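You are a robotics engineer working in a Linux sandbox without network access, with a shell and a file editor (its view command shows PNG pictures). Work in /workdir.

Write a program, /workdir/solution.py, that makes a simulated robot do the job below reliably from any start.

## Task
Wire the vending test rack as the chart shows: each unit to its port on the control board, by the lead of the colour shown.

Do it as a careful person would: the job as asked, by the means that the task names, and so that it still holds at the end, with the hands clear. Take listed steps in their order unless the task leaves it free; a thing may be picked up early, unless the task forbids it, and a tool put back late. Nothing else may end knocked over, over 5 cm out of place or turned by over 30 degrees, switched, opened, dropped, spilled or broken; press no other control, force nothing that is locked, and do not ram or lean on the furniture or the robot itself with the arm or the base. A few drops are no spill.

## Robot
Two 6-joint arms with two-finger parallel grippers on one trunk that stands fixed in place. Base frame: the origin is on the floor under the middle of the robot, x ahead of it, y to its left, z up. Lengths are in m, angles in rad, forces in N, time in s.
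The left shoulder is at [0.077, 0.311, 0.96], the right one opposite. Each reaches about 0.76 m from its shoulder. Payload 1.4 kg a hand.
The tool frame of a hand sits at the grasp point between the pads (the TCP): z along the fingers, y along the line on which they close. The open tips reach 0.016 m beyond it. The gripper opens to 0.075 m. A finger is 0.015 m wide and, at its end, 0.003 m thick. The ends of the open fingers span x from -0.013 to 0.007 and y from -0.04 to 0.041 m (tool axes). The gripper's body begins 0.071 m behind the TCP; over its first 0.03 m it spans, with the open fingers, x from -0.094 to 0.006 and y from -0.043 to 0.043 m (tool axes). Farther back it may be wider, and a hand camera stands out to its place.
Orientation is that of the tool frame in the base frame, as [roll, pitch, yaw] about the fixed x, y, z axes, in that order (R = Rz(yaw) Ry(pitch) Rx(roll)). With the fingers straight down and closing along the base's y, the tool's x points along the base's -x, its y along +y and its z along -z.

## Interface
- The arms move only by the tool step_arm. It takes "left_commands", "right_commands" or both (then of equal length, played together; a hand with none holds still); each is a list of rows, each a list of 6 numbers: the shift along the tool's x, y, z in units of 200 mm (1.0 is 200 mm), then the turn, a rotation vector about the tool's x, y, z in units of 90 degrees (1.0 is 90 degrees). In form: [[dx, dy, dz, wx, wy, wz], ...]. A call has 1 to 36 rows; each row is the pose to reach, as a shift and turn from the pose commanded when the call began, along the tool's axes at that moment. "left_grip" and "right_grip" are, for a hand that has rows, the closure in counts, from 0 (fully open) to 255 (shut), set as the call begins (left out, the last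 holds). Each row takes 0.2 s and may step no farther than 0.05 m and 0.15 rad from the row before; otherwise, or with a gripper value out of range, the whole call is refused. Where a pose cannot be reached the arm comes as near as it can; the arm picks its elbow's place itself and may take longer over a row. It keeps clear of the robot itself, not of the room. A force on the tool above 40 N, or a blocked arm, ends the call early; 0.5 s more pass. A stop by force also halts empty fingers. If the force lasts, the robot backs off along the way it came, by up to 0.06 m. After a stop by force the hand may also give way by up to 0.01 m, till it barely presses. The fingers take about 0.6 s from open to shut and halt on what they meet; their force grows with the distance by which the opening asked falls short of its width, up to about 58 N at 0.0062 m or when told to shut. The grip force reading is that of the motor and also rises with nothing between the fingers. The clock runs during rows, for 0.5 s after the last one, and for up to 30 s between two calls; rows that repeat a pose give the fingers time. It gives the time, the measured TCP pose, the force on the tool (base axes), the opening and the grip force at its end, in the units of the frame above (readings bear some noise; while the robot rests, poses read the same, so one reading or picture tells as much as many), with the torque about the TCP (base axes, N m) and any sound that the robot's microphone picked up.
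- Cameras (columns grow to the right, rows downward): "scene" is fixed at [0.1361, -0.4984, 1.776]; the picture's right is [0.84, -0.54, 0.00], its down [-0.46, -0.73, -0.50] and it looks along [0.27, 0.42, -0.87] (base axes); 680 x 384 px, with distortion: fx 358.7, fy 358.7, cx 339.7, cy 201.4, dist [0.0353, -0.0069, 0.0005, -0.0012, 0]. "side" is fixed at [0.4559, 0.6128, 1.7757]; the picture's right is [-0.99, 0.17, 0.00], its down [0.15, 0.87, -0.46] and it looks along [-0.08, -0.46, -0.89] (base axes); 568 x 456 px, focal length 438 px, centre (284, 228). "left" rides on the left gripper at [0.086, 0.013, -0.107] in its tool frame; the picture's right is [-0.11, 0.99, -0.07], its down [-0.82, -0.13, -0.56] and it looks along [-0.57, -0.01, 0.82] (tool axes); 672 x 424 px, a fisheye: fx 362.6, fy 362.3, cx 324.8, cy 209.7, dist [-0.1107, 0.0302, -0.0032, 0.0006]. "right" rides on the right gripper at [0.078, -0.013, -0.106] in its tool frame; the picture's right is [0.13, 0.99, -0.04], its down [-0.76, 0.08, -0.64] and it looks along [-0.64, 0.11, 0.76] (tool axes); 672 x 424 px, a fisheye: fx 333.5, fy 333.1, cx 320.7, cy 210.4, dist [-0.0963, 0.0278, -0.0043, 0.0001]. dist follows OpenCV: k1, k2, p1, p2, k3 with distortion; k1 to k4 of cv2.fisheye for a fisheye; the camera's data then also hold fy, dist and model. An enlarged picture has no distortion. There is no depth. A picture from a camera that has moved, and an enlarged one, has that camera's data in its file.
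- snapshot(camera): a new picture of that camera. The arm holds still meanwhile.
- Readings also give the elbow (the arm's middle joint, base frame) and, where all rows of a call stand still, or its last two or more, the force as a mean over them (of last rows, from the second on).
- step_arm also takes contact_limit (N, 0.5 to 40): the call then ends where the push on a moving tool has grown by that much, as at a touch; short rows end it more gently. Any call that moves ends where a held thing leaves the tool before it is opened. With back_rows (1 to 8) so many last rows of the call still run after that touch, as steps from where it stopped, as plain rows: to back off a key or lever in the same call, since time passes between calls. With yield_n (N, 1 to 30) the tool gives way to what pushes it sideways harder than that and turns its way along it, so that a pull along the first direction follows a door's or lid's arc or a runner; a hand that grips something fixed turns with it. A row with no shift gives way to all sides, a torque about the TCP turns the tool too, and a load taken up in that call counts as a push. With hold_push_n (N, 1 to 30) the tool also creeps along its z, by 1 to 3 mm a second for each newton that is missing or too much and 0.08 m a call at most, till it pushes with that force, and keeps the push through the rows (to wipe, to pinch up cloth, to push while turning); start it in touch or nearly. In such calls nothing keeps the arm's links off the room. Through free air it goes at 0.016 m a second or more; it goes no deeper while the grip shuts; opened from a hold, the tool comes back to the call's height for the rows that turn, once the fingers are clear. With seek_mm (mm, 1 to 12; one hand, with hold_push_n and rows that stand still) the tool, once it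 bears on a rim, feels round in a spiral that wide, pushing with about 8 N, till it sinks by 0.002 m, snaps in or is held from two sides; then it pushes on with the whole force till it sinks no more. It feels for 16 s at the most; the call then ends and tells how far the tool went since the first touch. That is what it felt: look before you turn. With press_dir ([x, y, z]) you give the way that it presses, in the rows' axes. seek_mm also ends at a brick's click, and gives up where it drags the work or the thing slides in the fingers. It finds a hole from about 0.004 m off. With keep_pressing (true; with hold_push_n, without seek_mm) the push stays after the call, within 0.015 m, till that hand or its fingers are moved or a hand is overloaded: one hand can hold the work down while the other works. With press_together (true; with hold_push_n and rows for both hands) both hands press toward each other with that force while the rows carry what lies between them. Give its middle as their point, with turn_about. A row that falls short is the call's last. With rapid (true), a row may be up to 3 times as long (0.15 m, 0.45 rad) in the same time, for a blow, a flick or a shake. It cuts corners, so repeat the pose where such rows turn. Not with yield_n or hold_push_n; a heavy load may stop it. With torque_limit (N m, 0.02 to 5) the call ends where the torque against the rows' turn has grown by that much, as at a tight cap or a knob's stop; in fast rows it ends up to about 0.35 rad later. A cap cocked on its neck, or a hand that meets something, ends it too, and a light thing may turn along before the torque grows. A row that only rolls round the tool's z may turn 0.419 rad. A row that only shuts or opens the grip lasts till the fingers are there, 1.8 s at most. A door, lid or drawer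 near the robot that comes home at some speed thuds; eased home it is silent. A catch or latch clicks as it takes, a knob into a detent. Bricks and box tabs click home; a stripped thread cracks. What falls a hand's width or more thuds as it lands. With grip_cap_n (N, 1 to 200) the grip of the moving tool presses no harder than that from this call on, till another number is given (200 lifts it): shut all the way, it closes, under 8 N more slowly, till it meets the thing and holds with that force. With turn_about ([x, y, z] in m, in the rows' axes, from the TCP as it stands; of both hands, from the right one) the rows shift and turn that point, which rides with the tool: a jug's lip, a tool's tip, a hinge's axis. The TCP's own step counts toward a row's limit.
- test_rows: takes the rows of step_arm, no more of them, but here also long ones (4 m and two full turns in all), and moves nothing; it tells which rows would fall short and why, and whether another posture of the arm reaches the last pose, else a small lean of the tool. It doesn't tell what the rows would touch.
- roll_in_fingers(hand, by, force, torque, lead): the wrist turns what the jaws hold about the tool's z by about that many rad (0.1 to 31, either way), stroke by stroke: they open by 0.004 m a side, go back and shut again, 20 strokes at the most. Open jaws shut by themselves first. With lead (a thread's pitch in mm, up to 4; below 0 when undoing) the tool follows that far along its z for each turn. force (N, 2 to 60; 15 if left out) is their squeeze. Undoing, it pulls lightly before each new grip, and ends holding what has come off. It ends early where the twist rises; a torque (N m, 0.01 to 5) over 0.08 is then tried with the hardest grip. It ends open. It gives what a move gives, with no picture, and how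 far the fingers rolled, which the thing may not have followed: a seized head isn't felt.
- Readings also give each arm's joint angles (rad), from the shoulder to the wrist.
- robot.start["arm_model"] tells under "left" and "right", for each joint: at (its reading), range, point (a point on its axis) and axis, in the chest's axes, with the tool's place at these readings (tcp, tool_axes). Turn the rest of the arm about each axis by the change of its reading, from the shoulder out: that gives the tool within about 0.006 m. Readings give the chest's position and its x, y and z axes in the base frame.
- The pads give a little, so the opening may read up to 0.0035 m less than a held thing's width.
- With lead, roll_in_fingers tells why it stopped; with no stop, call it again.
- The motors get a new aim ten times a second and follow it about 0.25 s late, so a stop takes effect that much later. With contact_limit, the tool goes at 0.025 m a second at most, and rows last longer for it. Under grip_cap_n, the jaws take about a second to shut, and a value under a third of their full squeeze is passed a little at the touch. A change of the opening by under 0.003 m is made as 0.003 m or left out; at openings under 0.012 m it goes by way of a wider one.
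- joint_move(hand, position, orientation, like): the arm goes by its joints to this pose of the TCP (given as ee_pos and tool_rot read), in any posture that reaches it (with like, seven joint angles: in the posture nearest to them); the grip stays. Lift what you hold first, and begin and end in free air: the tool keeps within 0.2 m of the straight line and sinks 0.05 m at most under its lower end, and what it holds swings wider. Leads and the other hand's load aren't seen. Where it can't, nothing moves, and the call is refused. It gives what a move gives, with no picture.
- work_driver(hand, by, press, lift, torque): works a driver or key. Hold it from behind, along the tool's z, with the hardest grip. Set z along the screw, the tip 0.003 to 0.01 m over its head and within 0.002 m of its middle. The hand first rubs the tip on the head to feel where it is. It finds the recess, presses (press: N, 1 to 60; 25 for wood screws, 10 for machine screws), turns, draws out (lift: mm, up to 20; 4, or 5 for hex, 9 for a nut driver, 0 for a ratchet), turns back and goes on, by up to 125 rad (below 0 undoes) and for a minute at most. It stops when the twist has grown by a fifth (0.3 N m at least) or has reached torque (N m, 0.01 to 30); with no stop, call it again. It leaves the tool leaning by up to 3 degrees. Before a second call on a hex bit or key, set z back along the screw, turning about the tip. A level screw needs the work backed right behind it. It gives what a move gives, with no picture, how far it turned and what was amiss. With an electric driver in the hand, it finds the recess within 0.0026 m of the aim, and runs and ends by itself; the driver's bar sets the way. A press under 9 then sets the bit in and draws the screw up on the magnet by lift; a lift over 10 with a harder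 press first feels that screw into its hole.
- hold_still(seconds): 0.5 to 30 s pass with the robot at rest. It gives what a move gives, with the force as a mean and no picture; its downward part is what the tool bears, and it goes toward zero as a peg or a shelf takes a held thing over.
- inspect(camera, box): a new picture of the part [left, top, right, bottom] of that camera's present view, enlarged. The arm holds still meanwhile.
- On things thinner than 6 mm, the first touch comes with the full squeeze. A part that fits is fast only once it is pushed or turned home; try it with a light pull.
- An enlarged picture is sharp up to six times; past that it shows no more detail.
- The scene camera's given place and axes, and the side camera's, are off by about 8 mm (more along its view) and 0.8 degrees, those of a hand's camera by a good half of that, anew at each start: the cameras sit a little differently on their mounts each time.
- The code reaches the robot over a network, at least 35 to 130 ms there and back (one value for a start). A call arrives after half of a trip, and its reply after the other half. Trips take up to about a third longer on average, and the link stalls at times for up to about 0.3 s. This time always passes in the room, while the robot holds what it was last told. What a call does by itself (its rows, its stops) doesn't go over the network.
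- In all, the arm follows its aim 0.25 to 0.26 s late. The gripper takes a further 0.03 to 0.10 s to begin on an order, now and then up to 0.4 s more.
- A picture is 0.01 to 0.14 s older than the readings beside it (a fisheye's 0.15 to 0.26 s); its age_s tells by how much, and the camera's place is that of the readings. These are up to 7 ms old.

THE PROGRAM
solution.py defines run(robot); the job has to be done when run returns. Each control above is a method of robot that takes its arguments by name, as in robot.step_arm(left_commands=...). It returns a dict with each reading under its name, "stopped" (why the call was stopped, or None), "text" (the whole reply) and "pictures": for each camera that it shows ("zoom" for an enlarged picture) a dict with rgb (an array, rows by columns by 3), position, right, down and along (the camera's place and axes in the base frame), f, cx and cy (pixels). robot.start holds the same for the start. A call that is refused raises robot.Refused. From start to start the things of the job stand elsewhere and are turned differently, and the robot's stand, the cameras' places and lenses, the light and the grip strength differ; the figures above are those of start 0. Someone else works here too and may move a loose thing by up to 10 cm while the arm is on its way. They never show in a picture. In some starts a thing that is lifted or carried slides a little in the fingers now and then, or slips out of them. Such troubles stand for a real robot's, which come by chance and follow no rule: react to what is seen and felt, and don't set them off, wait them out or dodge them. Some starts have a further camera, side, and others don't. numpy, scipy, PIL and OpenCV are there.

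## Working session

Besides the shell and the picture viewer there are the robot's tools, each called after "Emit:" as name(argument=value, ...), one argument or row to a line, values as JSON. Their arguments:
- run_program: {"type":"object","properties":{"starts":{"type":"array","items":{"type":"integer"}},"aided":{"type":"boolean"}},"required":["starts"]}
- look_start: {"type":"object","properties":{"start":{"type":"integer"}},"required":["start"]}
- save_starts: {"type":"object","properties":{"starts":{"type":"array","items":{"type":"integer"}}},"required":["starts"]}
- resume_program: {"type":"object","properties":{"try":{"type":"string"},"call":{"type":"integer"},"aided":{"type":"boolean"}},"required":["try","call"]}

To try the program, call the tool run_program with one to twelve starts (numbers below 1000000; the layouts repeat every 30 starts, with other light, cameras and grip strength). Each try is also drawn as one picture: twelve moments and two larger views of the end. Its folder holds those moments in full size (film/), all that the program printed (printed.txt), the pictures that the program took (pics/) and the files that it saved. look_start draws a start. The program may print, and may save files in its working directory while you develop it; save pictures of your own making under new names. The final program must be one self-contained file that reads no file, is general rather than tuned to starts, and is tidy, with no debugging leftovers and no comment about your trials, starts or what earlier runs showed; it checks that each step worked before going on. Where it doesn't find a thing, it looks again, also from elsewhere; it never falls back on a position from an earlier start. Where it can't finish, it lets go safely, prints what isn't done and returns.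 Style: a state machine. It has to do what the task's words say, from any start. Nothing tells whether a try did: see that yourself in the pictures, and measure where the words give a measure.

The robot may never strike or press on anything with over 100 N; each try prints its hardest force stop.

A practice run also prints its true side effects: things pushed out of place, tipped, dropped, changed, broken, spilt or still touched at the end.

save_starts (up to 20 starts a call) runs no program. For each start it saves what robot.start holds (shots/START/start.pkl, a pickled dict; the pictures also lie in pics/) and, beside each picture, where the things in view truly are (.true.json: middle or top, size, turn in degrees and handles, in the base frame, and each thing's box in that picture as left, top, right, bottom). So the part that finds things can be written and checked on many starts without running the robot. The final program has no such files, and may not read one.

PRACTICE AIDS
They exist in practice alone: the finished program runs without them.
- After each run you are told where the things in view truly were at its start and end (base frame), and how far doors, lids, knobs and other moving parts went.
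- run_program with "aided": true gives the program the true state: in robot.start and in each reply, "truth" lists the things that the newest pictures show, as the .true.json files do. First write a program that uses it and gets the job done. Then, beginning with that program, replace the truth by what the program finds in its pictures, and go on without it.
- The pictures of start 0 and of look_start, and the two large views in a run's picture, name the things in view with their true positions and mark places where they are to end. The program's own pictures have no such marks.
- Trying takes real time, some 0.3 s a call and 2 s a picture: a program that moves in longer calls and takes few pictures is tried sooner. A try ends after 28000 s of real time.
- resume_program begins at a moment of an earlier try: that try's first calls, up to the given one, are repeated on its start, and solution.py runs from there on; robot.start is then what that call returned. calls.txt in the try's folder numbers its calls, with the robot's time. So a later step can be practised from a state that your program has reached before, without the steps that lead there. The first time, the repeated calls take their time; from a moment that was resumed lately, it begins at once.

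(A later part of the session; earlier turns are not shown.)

View /workdir/tmp/a.png

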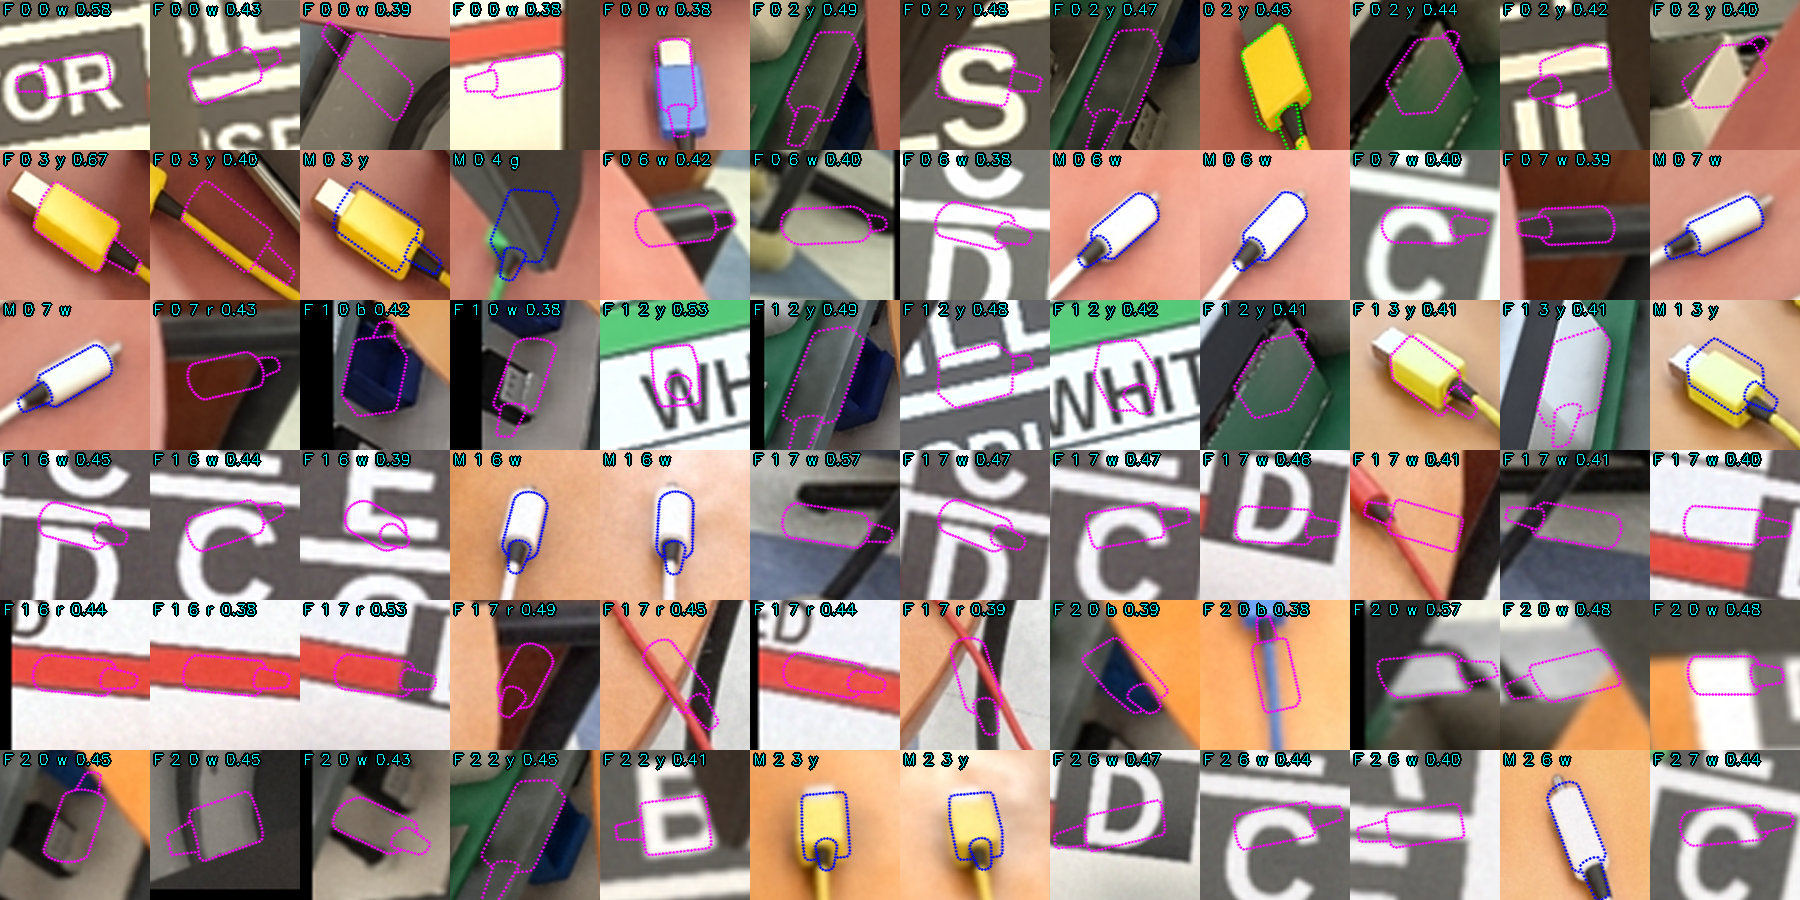

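```bash
cd /workdir && ls -la . dev tmp | head -150
```

```text
.:
total 40
drwxr-xr-x  8 agent agent 4096 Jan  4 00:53 .
drwxr-xr-x 22 root  root  4096 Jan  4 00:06 ..
drwxr-xr-x  3 agent agent 4096 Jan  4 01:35 dev
drwxr-xr-x  2 agent agent 4096 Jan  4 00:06 pics
drwxr-xr-x 40 agent agent 4096 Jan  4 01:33 runs
drwxr-xr-x 42 agent agent 4096 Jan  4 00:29 shots
-rw-r--r--  1 agent agent   67 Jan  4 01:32 solution.py
drwxr-xr-x  3 agent agent 4096 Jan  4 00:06 start0
drwxr-xr-x  2 agent agent 4096 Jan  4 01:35 tmp

dev:
total 132
drwxr-xr-x 3 agent agent  4096 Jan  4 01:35 .
drwxr-xr-x 8 agent agent  4096 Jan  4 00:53 ..
drwxr-xr-x 2 agent agent  4096 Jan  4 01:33 __pycache__
-rw-r--r-- 1 agent agent    43 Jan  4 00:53 build.sh
-rw-r--r-- 1 agent agent 33979 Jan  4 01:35 core.py
-rw-r--r-- 1 agent agent  3074 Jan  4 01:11 exp.py
-rw-r--r-- 1 agent agent  1326 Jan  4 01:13 exp2.py
-rw-r--r-- 1 agent agent  1558 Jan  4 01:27 exp3.py
-rw-r--r-- 1 agent agent   567 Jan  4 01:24 exp4.py
-rw-r--r-- 1 agent agent  1648 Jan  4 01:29 exp5.py
-rw-r--r-- 1 agent agent   379 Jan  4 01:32 exp6.py
-rw-r--r-- 1 agent agent  3356 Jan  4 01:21 harness.py
-rw-r--r-- 1 agent agent  1106 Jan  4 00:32 lib0.py
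-rw-r--r-- 1 agent agent  6341 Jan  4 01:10 p1_geom.py
-rw-r--r-- 1 agent agent  7438 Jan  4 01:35 p2_rack.py
-rw-r--r-- 1 agent agent  9207 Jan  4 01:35 p3_plug.py
-rw-r--r-- 1 agent agent 10993 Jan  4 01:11 p4_arm.py
-rw-r--r-- 1 agent agent  1563 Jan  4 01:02 surv.py
-rw-r--r-- 1 agent agent   661 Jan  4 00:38 v0.py

tmp:
total 22884
drwxr-xr-x 2 agent agent    4096 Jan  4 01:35 .
drwxr-xr-x 8 agent agent    4096 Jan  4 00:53 ..
-rw-r--r-- 1 agent agent 2257262 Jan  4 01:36 a.png
-rw-r--r-- 1 agent agent 4153292 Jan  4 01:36 b.png
-rw-r--r-- 1 agent agent 9494727 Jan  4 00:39 ba.pkl
-rw-r--r-- 1 agent agent    2056 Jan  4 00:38 ba.py
-rw-r--r-- 1 agent agent    1512 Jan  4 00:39 ba2.py
-rw-r--r-- 1 agent agent    2008 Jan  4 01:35 det.py
-rw-r--r-- 1 agent agent  127288 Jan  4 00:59 err.pkl
-rw-r--r-- 1 agent agent    1168 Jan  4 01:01 err.py
-rw-r--r-- 1 agent agent    1735 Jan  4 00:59 err2.py
-rw-r--r-- 1 agent agent     843 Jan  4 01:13 k.py
-rw-r--r-- 1 agent agent  151683 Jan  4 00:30 lay.png
-rw-r--r-- 1 agent agent     355 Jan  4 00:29 m.py
-rw-r--r-- 1 agent agent     662 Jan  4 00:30 mont.py
-rw-r--r-- 1 agent agent 2365423 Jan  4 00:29 scene0.png
-rw-r--r-- 1 agent agent 2380169 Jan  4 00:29 scene10.png
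-rw-r--r-- 1 agent agent 2427376 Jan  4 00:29 scene20.png
-rw-r--r-- 1 agent agent    1208 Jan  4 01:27 t.py
-rw-r--r-- 1 agent agent     431 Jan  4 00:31 tr.py
-rw-r--r-- 1 agent agent     269 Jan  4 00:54 vm.py
```

```bash
cd /workdir && cat dev/p1_geom.py dev/p2_rack.py
```

```text
"""Wires the vending test rack as its chart shows.

The hand cameras read the chart, locate the rack by its socket plates and fit a model to each plug, on the
table and in the fingers. A state machine then takes plug after plug to its socket and checks that it is home.
Poses are 4x4 matrices in the rack's frame: its origin is on the table under the middle of the front face, x goes
into the rack, y to the left and z up. Lengths are in m, angles in rad.
"""
import itertools

import cv2
import numpy as np
from scipy import ndimage
from scipy.optimize import least_squares, linear_sum_assignment
from scipy.spatial.transform import Rotation

DEG = np.pi / 180
UP = np.array([0.0, 0.0, 1.0])


# ---------------------------------------------------------------------------------------------- geometry

def pose(position=(0, 0, 0), rotation=None):
    T = np.eye(4)
    T[:3, 3] = position
    if rotation is not None:
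        T[:3, :3] = rotation
    return T


def rot(vector):
    return Rotation.from_rotvec(vector).as_matrix()


def rotvec(matrix):
    return Rotation.from_matrix(matrix).as_rotvec()


def inv(T):
    return pose(-T[:3, :3].T @ T[:3, 3], T[:3, :3].T)


def apply(T, points):
    return np.asarray(points) @ T[:3, :3].T + T[:3, 3]


def shifted(T, shift):
    return pose(T[:3, 3] + shift, T[:3, :3])


def nudged(T, step):
    """T shifted by step[:3] and turned by step[3:6], in its own axes."""
    return T @ pose(step[:3], rot(step[3:6]))


def difference(A, B):
    """The shift and the turn, in fixed axes, that lead from pose A to pose B."""
    return B[:3, 3] - A[:3, 3], rotvec(B[:3, :3] @ A[:3, :3].T)


def between(A, B, step, turn_step):
    """Evenly spaced poses from A (left out) to B."""
    shift, turn = difference(A, B)
    count = int(max(1, np.ceil(norm(shift) / step), np.ceil(norm(turn) / turn_step)))
    return [pose(A[:3, 3] + shift * k / count, rot(turn * k / count) @ A[:3, :3]) for k in range(1, count + 1)]


def norm(vectors):
    return np.linalg.norm(vectors, axis=-1)


def unit(vectors):
    return vectors / np.maximum(norm(vectors), 1e-12)[..., None]


def wrap(angle):
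    return (angle + np.pi) % (2 * np.pi) - np.pi


def heading_of(T):
    return np.arctan2(T[1, 0], T[0, 0])


def level(position, heading):
    return pose(position, rot(UP * heading))


def ramp(values, low, high):
    return np.clip((values - low) / (high - low), 0, 1)


def tool_axes(heading, lean, side=0.0):
    """Fingers down with the camera behind them, leant forward, tipped sideways and turned to a heading."""
    return rot(UP * heading) @ rot([side, 0, 0]) @ rot([0, -lean, 0]) @ np.diag([-1.0, 1.0, -1.0])


class View:
    """An undistorted picture and the pose of its camera (x right, y down, z along the view)."""

    def __init__(self, picture, camera):
        self.rgb = np.asarray(picture["rgb"], np.float32)
        self.f = float(picture["f"])
        self.centre = np.array([picture["cx"], picture["cy"]], float)
        self.camera = camera
        self.tints = {}

    def tint(self, colour, blur=0.0):
        if colour not in self.tints:
            self.tints[colour] = tint(cv2.GaussianBlur(self.rgb, (0, 0), 0.6), colour)
        return cv2.GaussianBlur(self.tints[colour], (0, 0), blur) if blur > 0.6 else self.tints[colour]

    def scale(self, point):
        """Pixels to the metre at this point."""
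        return self.f / max((point - self.camera[:3, 3]) @ self.camera[:3, 2], 0.02)

    def project(self, points, frame=None):
        local = apply(inv(self.camera) if frame is None else inv(self.camera) @ frame, points)
        return local[..., :2] / np.maximum(local[..., 2:], 1e-4) * self.f + self.centre

    def rays(self, pixels):
        plane = (np.asarray(pixels) - self.centre) / self.f
        return np.concatenate([plane, np.ones_like(plane[..., :1])], -1) @ self.camera[:3, :3].T

    def at_height(self, pixels, height):
        rays = self.rays(pixels)
        return self.camera[:3, 3] + rays * ((height - self.camera[2, 3]) / np.minimum(rays[..., 2:], -1e-3))

    def holds(self, pixels, margin=2):
        size = np.array(self.rgb.shape[1::-1])
        return ((pixels >= margin) & (pixels <= size - 1 - margin)).all(-1)


def sample(image, pixels):
    """Bilinear samples of an image at pixels of any leading shape."""
    flat = np.clip(pixels, -9, 9000).reshape(-1, 2).astype(np.float32)
    padded = np.concatenate([flat, np.zeros((-len(flat) % 512 or 512, 2), np.float32)]).reshape(-1, 512, 2)
    values = cv2.remap(image, padded, None, cv2.INTER_LINEAR, borderMode=cv2.BORDER_REPLICATE)
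    return values.reshape((-1,) + image.shape[2:])[:len(flat)].reshape(pixels.shape[:-1] + image.shape[2:])


def find_steps(image, pixels, normals, reach, blur=1.0):
    """Where the image falls (a coloured one: changes) most along each normal: offsets and step heights."""
    pad = 3 * blur + 1
    offsets = np.arange(-reach - pad, reach + pad + 0.01, 0.5)
    profiles = sample(image, pixels[:, None] + offsets[:, None] * normals[:, None])
    fall = -ndimage.gaussian_filter1d(profiles, 2 * blur, axis=1, order=1, mode="nearest") * 5 * np.hypot(blur, 1)
    if image.ndim == 3:
        fall = norm(fall)
    nearness = np.where(np.abs(offsets) <= reach, 1 - 0.3 * (offsets / reach) ** 2, 0)
    peak = np.clip(np.argmax(fall * nearness, 1), 1, len(offsets) - 2)
    before, at, after = (fall[np.arange(len(pixels)), peak + k] for k in (-1, 0, 1))
    curve = np.minimum(before - 2 * at + after, -1e-9)
    is_peak = (at >= before) & (at >= after)
    return offsets[peak] + np.clip(0.25 * (before - after) / curve, -0.5, 0.5), at * is_peak


def robust_fit(residuals, priors, size, scale, rounds=6):
    """Gauss-Newton for a small step: residuals (in pixels) beyond scale fade out, priors always count."""
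    step = np.zeros(size)
    base, held = residuals(step), priors(step)
    probes = np.eye(size) * 1e-5
    J = np.stack([residuals(probe) - base for probe in probes], 1) / 1e-5
    P = np.stack([priors(probe) - held for probe in probes], 1) / 1e-5
    for k in range(rounds):
        width = scale * max(1, 3 - k)
        weights = 1 / (1 + ((base + J @ step) / width) ** 2) ** 2 / scale ** 2
        step = -np.linalg.solve(J.T @ (J * weights[:, None]) + P.T @ P, J.T @ (weights * base) + P.T @ held)
    return step, base + J @ step


# ---------------------------------------------------------------------------------------------- the rack

SOCKETS = {"COINS": 0.268, "KEYPAD": 0.178, "A": 0.108, "B": 0.067, "C": 0.026, "D": -0.015, "E": -0.056,
           "BILLS": -0.126, "DISPLAY": -0.207, "MOTOR": -0.279}
ROUND_SOCKETS = ("C", "D", "DISPLAY", "MOTOR")
SOCKET_HEIGHT = 0.045
PLATE = np.array([0.0150, 0.0135])
RACK_PARTS = np.array([[[-0.003, -0.315, 0], [0.098, 0.315, 0.012]], [[0, 0.225, 0], [0.088, 0.310, 0.124]],
                       [[-0.007, 0.232, 0.082], [0, 0.302, 0.118]], [[0, 0.138, 0], [0.088, 0.217, 0.084]],
                       [[0, -0.080, 0], [0.088, 0.131, 0.082]], [[0.02, -0.070, 0], [0.08, 0.210, 0.097]],
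                       [[0, -0.164, 0], [0.088, -0.088, 0.110]], [[-0.007, -0.160, 0.083], [0, -0.092, 0.103]],
                       [[0, -0.240, 0], [0.088, -0.172, 0.106]], [[0, -0.307, 0], [0.088, -0.250, 0.083]],
                       [[0.024, -0.299, 0], [0.064, -0.259, 0.098]]])


def plate_edges():
    """Points on the rims of the socket plates, with the outward direction at each."""
    points, outward = [], []
    for y, axis, sign in itertools.product(SOCKETS.values(), (0, 1), (-1, 1)):
        for along in np.linspace(-0.8, 0.8, 9):
            place = np.roll([sign, along], axis) * PLATE
            points.append([0, y + place[0], SOCKET_HEIGHT + place[1]])
            outward.append(np.r_[0, np.roll([sign, 0], axis)])
    return np.array(points), np.array(outward, float)


PLATE_POINTS, PLATE_OUTWARD = plate_edges()


def paleness(view):
    return view.rgb[..., :2].min(-1)


def refine_rack(view, rack, reach, tilt_spread=3 * DEG):
    """Fits the plates' rims to the picture from a near guess. Gives the rack's pose and the matched points."""
    pale = paleness(view)
    guess, swell, matched = rack, 0.0, np.zeros(len(PLATE_POINTS), bool)
    for span in (reach, reach / 2, reach / 4, 0, 0):
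        pixels = view.project(PLATE_POINTS, rack)
        along = unit(view.project(PLATE_POINTS + 1e-3 * np.cross([1, 0, 0], PLATE_OUTWARD), rack) - pixels)
        outward = view.project(PLATE_POINTS + 1e-3 * PLATE_OUTWARD, rack) - pixels
        outward -= along * (outward * along).sum(1, keepdims=True)
        seen = view.holds(pixels, 5)
        if seen.sum() < 20:
            return rack, np.zeros_like(matched)
        normals = unit(outward)
        span = max(2.5, span * 1e3 * np.median(norm(outward[seen])))
        offsets, heights = find_steps(pale, pixels, normals, span)
        found = pixels + offsets[:, None] * normals
        use = seen & (heights > np.maximum(10, 0.22 * sample(pale, found - 2 * normals)))
        if use.sum() < 20:
            return rack, np.zeros_like(matched)

        def residuals(step):
            moved = view.project(PLATE_POINTS[use], nudged(rack, step))
            return ((moved - found[use]) * normals[use]).sum(1) + swell + step[6]

        def priors(step):
            shift, turn = difference(guess, nudged(rack, step))
            return np.r_[shift / 0.03, turn / tilt_spread, (swell + step[6]) / 0.3]

        step, errors = robust_fit(residuals, priors, 7, max(0.4, span / 6))
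        rack, swell = nudged(rack, step), swell + step[6]
        matched = use.copy()
        matched[use] = np.abs(errors) < 0.7
    return rack, matched


def rack_is_sure(matched):
    """Enough rim points on at least two plates agree with the pose."""
    per_plate = matched.reshape(len(SOCKETS), -1).sum(1)
    return matched.sum() >= 45 and (per_plate >= 12).sum() >= 2


def track_rack(view):
    """The rack's pose in a picture whose camera pose is known to about a centimetre, or None."""
    pale = np.log(cv2.GaussianBlur(paleness(view), (0, 0), 1.5) + 8)
    shifts = np.array([(0, y, z) for y in np.arange(-90, 91, 3) for z in np.arange(-15, 16, 3)]) * 1e-3
    inner, outer = (view.project((PLATE_POINTS + side * PLATE_OUTWARD)[1::3] + shifts[:, None])
                    for side in (-0.003, 0.003))
    contrast = np.clip(sample(pale, inner) - sample(pale, outer), -0.5, 0.5) * view.holds(outer)
    best = shifts[np.argmax(contrast.sum(1))]
    fits = [refine_rack(view, pose(shift), 0.004) for shift in (np.zeros(3), best)[:1 + (norm(best) > 0.002)]]
    rack, matched = max(fits, key=lambda fit: fit[1].sum() - 25 * (norm(fit[0][:3, 3]) > 0.02))
    return rack if rack_is_sure(matched) else None


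def pale_quadrangles(view):
    """The corners of every pale quadrangle with a hole in its middle."""
    pale = cv2.GaussianBlur(paleness(view), (0, 0), 0.7)
    found = []
    for threshold in sorted(range(45, 225, 15), key=lambda level: abs(level - 125)):
        contours, tree = cv2.findContours((pale > threshold).astype(np.uint8), cv2.RETR_CCOMP, cv2.CHAIN_APPROX_NONE)
        for index, hole in enumerate(contours):
            if tree[0, index, 3] < 0:
                continue
            rim = contours[tree[0, index, 3]]
            area = cv2.contourArea(rim)
            if not (150 < area < 20000 and 0.015 < cv2.contourArea(hole) / area < 0.3):
                continue
            centre = hole[:, 0].mean(0)
            corners = cv2.approxPolyDP(rim, 0.12 * np.sqrt(area), True)[:, 0].astype(float)
            if (len(corners) == 4 and norm(corners.mean(0) - centre) < 0.1 * np.sqrt(area)
                    and all(norm(centre - other.mean(0)) > 5 for other in found)):
                found.append(corners)
    return found


def find_rack(view):
    """The rack's pose from any picture that shows four or more of its plates, or None."""
    plates = sorted(pale_quadrangles(view), key=lambda corners: -unit(view.rays(corners.mean(0))[:2])[1])
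    signs = np.array([[1, 1], [1, -1], [-1, -1], [-1, 1]])
    model = np.array([[[0, y + dy, SOCKET_HEIGHT + dz] for dy, dz in signs * PLATE] for y in SOCKETS.values()])
    K = np.array([[view.f, 0, view.centre[0]], [0, view.f, view.centre[1]], [0, 0, 1]])
    guesses = {}
    for first in range(len(plates) - 1):
        ordered = []
        for corners in plates:
            middle = corners.mean(0)
            upward = view.project(view.camera[:3, 3] + view.rays(middle) + 0.01 * UP) - middle
            axes = unit(np.array([plates[first].mean(0) - plates[first + 1].mean(0), upward]))
            ordered.append(corners[np.argmax((corners - middle) @ np.linalg.pinv(axes) @ signs.T, 0)])
        ordered = np.array(ordered)
        for socket in range(len(model) - 1):
            seen, known = np.array([first, first + 1]), np.array([socket, socket + 1])
            for tolerance in (0.6, 0.4, 0.25, 0.15):
                _, turn, shift = cv2.solvePnP(model[known].reshape(-1, 3), ordered[seen].reshape(-1, 2), K, None,
                                              flags=cv2.SOLVEPNP_SQPNP)
                rack = view.camera @ pose(shift.ravel(), rot(turn.ravel()))
                misses = norm(ordered[:, None] - view.project(model, rack)).mean(2)
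                seen, known = np.nonzero(misses < tolerance * norm(ordered[:, :1] - ordered[:, 3:]))
                if len(seen) < 3:
                    break
            if len(seen) >= 4 and rack[2, 2] > np.cos(25 * DEG):
                guesses[tuple(seen), tuple(known)] = rack
    fits = [refine_rack(view, guess, 0.004, 10 * DEG) for guess in guesses.values()]
    rack, matched = max(fits, key=lambda fit: fit[1].sum(), default=(None, np.zeros(1)))
    return rack if matched.sum() >= 150 else None
```

```bash
cd /workdir && cat dev/p3_plug.py
```

```text
# ---------------------------------------------------------------------------------------------- the plugs

COLOURS = ("yellow", "blue", "green", "white", "red")
BODY_HALF = 0.013
PLUG_HEIGHT = 0.007
CABLE_RADIUS = 0.002
SURE = 0.3


def rings(*sections):
    turns = np.linspace(0, 2 * np.pi, 36, endpoint=False)
    return np.array([[x, radius * np.cos(turn), radius * np.sin(turn)] for x, radius in sections for turn in turns])


def rounded_box(half, radius):
    bulges = unit(np.array([way for way in itertools.product((0, 1, 2), repeat=3) if 2 in way], float))
    signs = np.array(list(itertools.product((-1, 1), repeat=3)))
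    return (signs[:, None] * (np.array(half) - radius + radius * bulges)).reshape(-1, 3)


class Shape:
    """A kind of plug. Its frame is in the middle of the body, with x toward the nose."""

    def __init__(self, is_round, width, nose, body):
        self.is_round, self.width, self.nose, self.body = is_round, width, nose, body
        self.boot = rings((-0.013, 0.0042), (-0.0235, 0.0027))
        self.tip = np.array([BODY_HALF + nose, 0, 0])


FLAT = Shape(False, 0.018, 0.012, rounded_box([BODY_HALF, 0.009, 0.007], 0.002))
ROUND = Shape(True, 0.014, 0.0095, rings((-0.013, 0.006), (-0.012, 0.007), (0.012, 0.007), (0.013, 0.006)))


def outline(view, vertices, frame, count):
    """Evenly spaced points of a convex part that lie on its outline: in its frame, in the picture, and normals."""
    pixels = view.project(vertices, frame)
    hull = cv2.convexHull(pixels.astype(np.float32), returnPoints=False)[:, 0]
    hull = np.r_[hull, hull[0]]
    sides = np.diff(pixels[hull], axis=0)
    lengths = np.r_[0, np.cumsum(norm(sides))]
    places = (np.arange(count) + 0.5) / count * lengths[-1]
    points = np.stack([np.interp(places, lengths, column) for column in vertices[hull].T], 1)
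    along = unit(sides[np.clip(np.searchsorted(lengths, places) - 1, 0, len(sides) - 1)])
    return points, view.project(points, frame), along[:, ::-1] * [1, -1]


def beyond(pixels, rim, normals):
    """How far pixels lie outside an outline (below zero: inside)."""
    return (pixels @ normals.T - (rim * normals).sum(1)).max(-1)


def tint(rgb, colour):
    """A measure that rises by about one from the table to a lead of this colour."""
    r, g, b = np.moveaxis(np.log(rgb + 12), -1, 0)
    if colour == "yellow":
        return 2 * (g - r) + 0.8 * (np.minimum(r, g) - b) + 1.2 * r - 3 * np.maximum(g - r, 0)
    if colour == "blue":
        return 1.5 * np.minimum(g - r + 0.5 * (b - g), 2 * (b - g))
    if colour == "green":
        return 1.5 * (g - np.maximum(r, 2 * b - g))
    if colour == "red":
        return 2.5 * (r - g)
    if colour == "white":
        return 2.5 * np.minimum(np.minimum(r, g), b)
    return -1.5 * np.maximum(np.maximum(r, g), b)


def plug_outline(view, shape, plug):
    """The visible outline of body and boot: model points, pixels, normals, and which belong to the boot."""
    body, boot = outline(view, shape.body, plug, 64), outline(view, shape.boot, plug, 28)
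    from_behind = apply(inv(plug), view.camera[:3, 3])[0] < -BODY_HALF
    margin = 0.0003 * view.scale(plug[:3, 3])
    visible = np.r_[(beyond(body[1], *boot[1:]) > margin) | ~from_behind,
                    (beyond(boot[1], *body[1:]) > margin) | from_behind]
    on_boot = np.arange(len(visible)) >= len(body[0])
    return [np.concatenate(both)[visible] for both in zip(body, boot)] + [on_boot[visible]]


def match_plug(view, colour, shape, guesses, reach):
    """Slides each guess over the picture, up to reach either way. Gives the best score (0 to 1) and its pose."""
    scale = view.scale(guesses[0][:3, 3])
    images = view.tint(colour, 0.0005 * scale), view.tint("black", 0.0005 * scale)
    steps = np.arange(-reach, reach + 1e-6, 0.0015)
    shifts = np.stack(np.meshgrid(steps, steps), -1).reshape(-1, 1, 2) * scale
    best = (-np.inf, guesses[0])
    for guess in guesses:
        _, pixels, normals, on_boot = plug_outline(view, shape, guess)
        score = 0
        for image, part, weight in zip(images, (~on_boot, on_boot), (0.65, 0.35)):
            inner, outer = (sample(image, (pixels + side * scale * normals)[part][::2] + shifts)
                            for side in (-0.0016, 0.0016))
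            score = score + weight * np.clip(inner - outer, -0.3, 1).sum(1) / max(inner.shape[1], 7)
        if score.max() > best[0]:
            ray = view.rays(view.project(guess[:3, 3]) + shifts[np.argmax(score), 0])
            best = (score.max(), pose(view.camera[:3, 3] + ray * view.f / scale, guess[:3, :3]))
    return best


def fit_plug(view, colour, shape, plug, expected, spread):
    """Fits the outline to the picture's edges, starting from plug and held to the expected pose within spread
    (in its own axes). Gives the pose and the share of the outline that lies on edges."""
    scale = view.scale(plug[:3, 3])
    for span in (0.002, 0.0015, 0.001, 0.0006, 0.0005):
        points, pixels, normals, on_boot = plug_outline(view, shape, plug)
        reach, blur = max(1.5, span * scale), max(0.7, 0.00015 * scale)
        offsets, heights = np.where(on_boot, find_steps(view.tint("black"), pixels, normals, reach, blur),
                                    find_steps(view.tint(colour), pixels, normals, reach, blur))
        if span < 0.001:
            offsets, heights = find_steps(view.rgb / 60, pixels, normals, reach, blur)
        found = pixels + offsets[:, None] * normals
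        use = view.holds(pixels) & (heights > 0.12)

        def residuals(step):
            return ((view.project(points[use], nudged(plug, step)) - found[use]) * normals[use]).sum(1)

        def priors(step):
            return np.r_[difference(np.eye(4), inv(expected) @ nudged(plug, step))] / spread

        step, errors = robust_fit(residuals, priors, 6, reach / 2.5)
        plug = nudged(plug, step)
    return plug, (np.abs(errors) < max(0.8, 0.0003 * scale)).sum() / len(points)


def resting_poses(shape, place, headings):
    rolls = (0,) if shape.is_round else (0, np.pi / 2)
    return [level(place, heading) @ pose(rotation=rot([roll, 0, 0])) for heading in headings for roll in rolls]


def lying_plug(view, colour, shape, guesses, reach):
    """The plug that lies near one of these poses, and how sure that is (0 to 1)."""
    score, plug = match_plug(view, colour, shape, guesses, reach)
    if score < 0.3:
        return plug, 0.0
    plug[:3, 3] = view.at_height(view.project(plug[:3, 3]), guesses[0][2, 3])
    plug, support = fit_plug(view, colour, shape, plug, plug, np.r_[0.005, 0.005, 0.005, 0.15, 0.1, 0.3])
    return plug, min(match_plug(view, colour, shape, [plug], 0)[0], support + 0.1)


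def find_plugs(view, colour, shape, hidden):
    """The plugs of one colour that lie on the table, the surest first, each with how sure it is."""
    grid = np.moveaxis(np.mgrid[-0.35:0.5:0.002, -0.8:0.8:0.002, 0.009:1:1][..., 0], 0, -1)
    pixels = view.project(grid)
    plan = sample(view.tint(colour, 1.0), pixels)
    blobs = cv2.GaussianBlur(cv2.morphologyEx(plan, cv2.MORPH_TOPHAT, np.ones((23, 23))), (0, 0), 2.5)
    peaks = (blobs == cv2.dilate(blobs, np.ones((9, 9)))) & (blobs > 0.35) & view.holds(pixels, 8)
    places = grid[peaks][np.argsort(-blobs[peaks])]
    found = [lying_plug(view, colour, shape, resting_poses(shape, place, np.arange(0, 360, 20) * DEG), 0.006)
             for place in places[~hidden(view, places)][:14] - 0.002 * UP]
    return distinct([(plug, sureness) for plug, sureness in found if sureness > SURE])


def distinct(found):
    kept = []
    for plug, sureness in sorted(found, key=lambda item: -item[1]):
        if all(norm(plug[:3, 3] - other[:3, 3]) > 0.018 for other, _ in kept):
            kept.append((plug, sureness))
    return kept


def trace_cable(view, colour, plug):
    """Points along the cable that leaves a lying plug, 5 mm apart, as far as it can be seen."""
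    image = view.tint(colour)
    paths = apply(plug, [[[-0.027, 0, 0]]]) * [1, 1, 0] + CABLE_RADIUS * UP
    headings, scores = np.array([heading_of(plug) + np.pi]), np.zeros(1)
    turns = np.arange(-30, 31, 6) * DEG
    best, best_score = paths[0], 0.0
    for _ in range(100):
        tried = (headings[:, None] + turns).ravel()
        ahead = np.stack([np.cos(tried), np.sin(tried), 0 * tried], 1)
        places = np.repeat(paths[:, -1], len(turns), 0) + 0.005 * ahead
        left, middle, right = (sample(image, view.project(places + side * np.cross(UP, ahead)))
                               for side in (0.005, 0, -0.005))
        ridge = np.clip(middle - np.maximum(left, right), 0, 4) * view.holds(view.project(places))
        totals = (scores[:, None] - 1.5 * turns ** 2).ravel() + np.tanh(1.5 * ridge) + 0.05 * ridge - 0.3
        order = np.argsort(-totals)
        order = order[np.sort(np.unique(np.c_[places / 0.001, tried / 0.1][order].round(), True, axis=0)[1])[:40]]
        paths = np.concatenate([paths[order // len(turns)], places[order, None]], 1)
        headings, scores = tried[order], totals[order]
        if scores[0] > best_score:
            best, best_score = paths[0], scores[0]
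        elif scores[0] < best_score - 1.3:
            break
    return best
```

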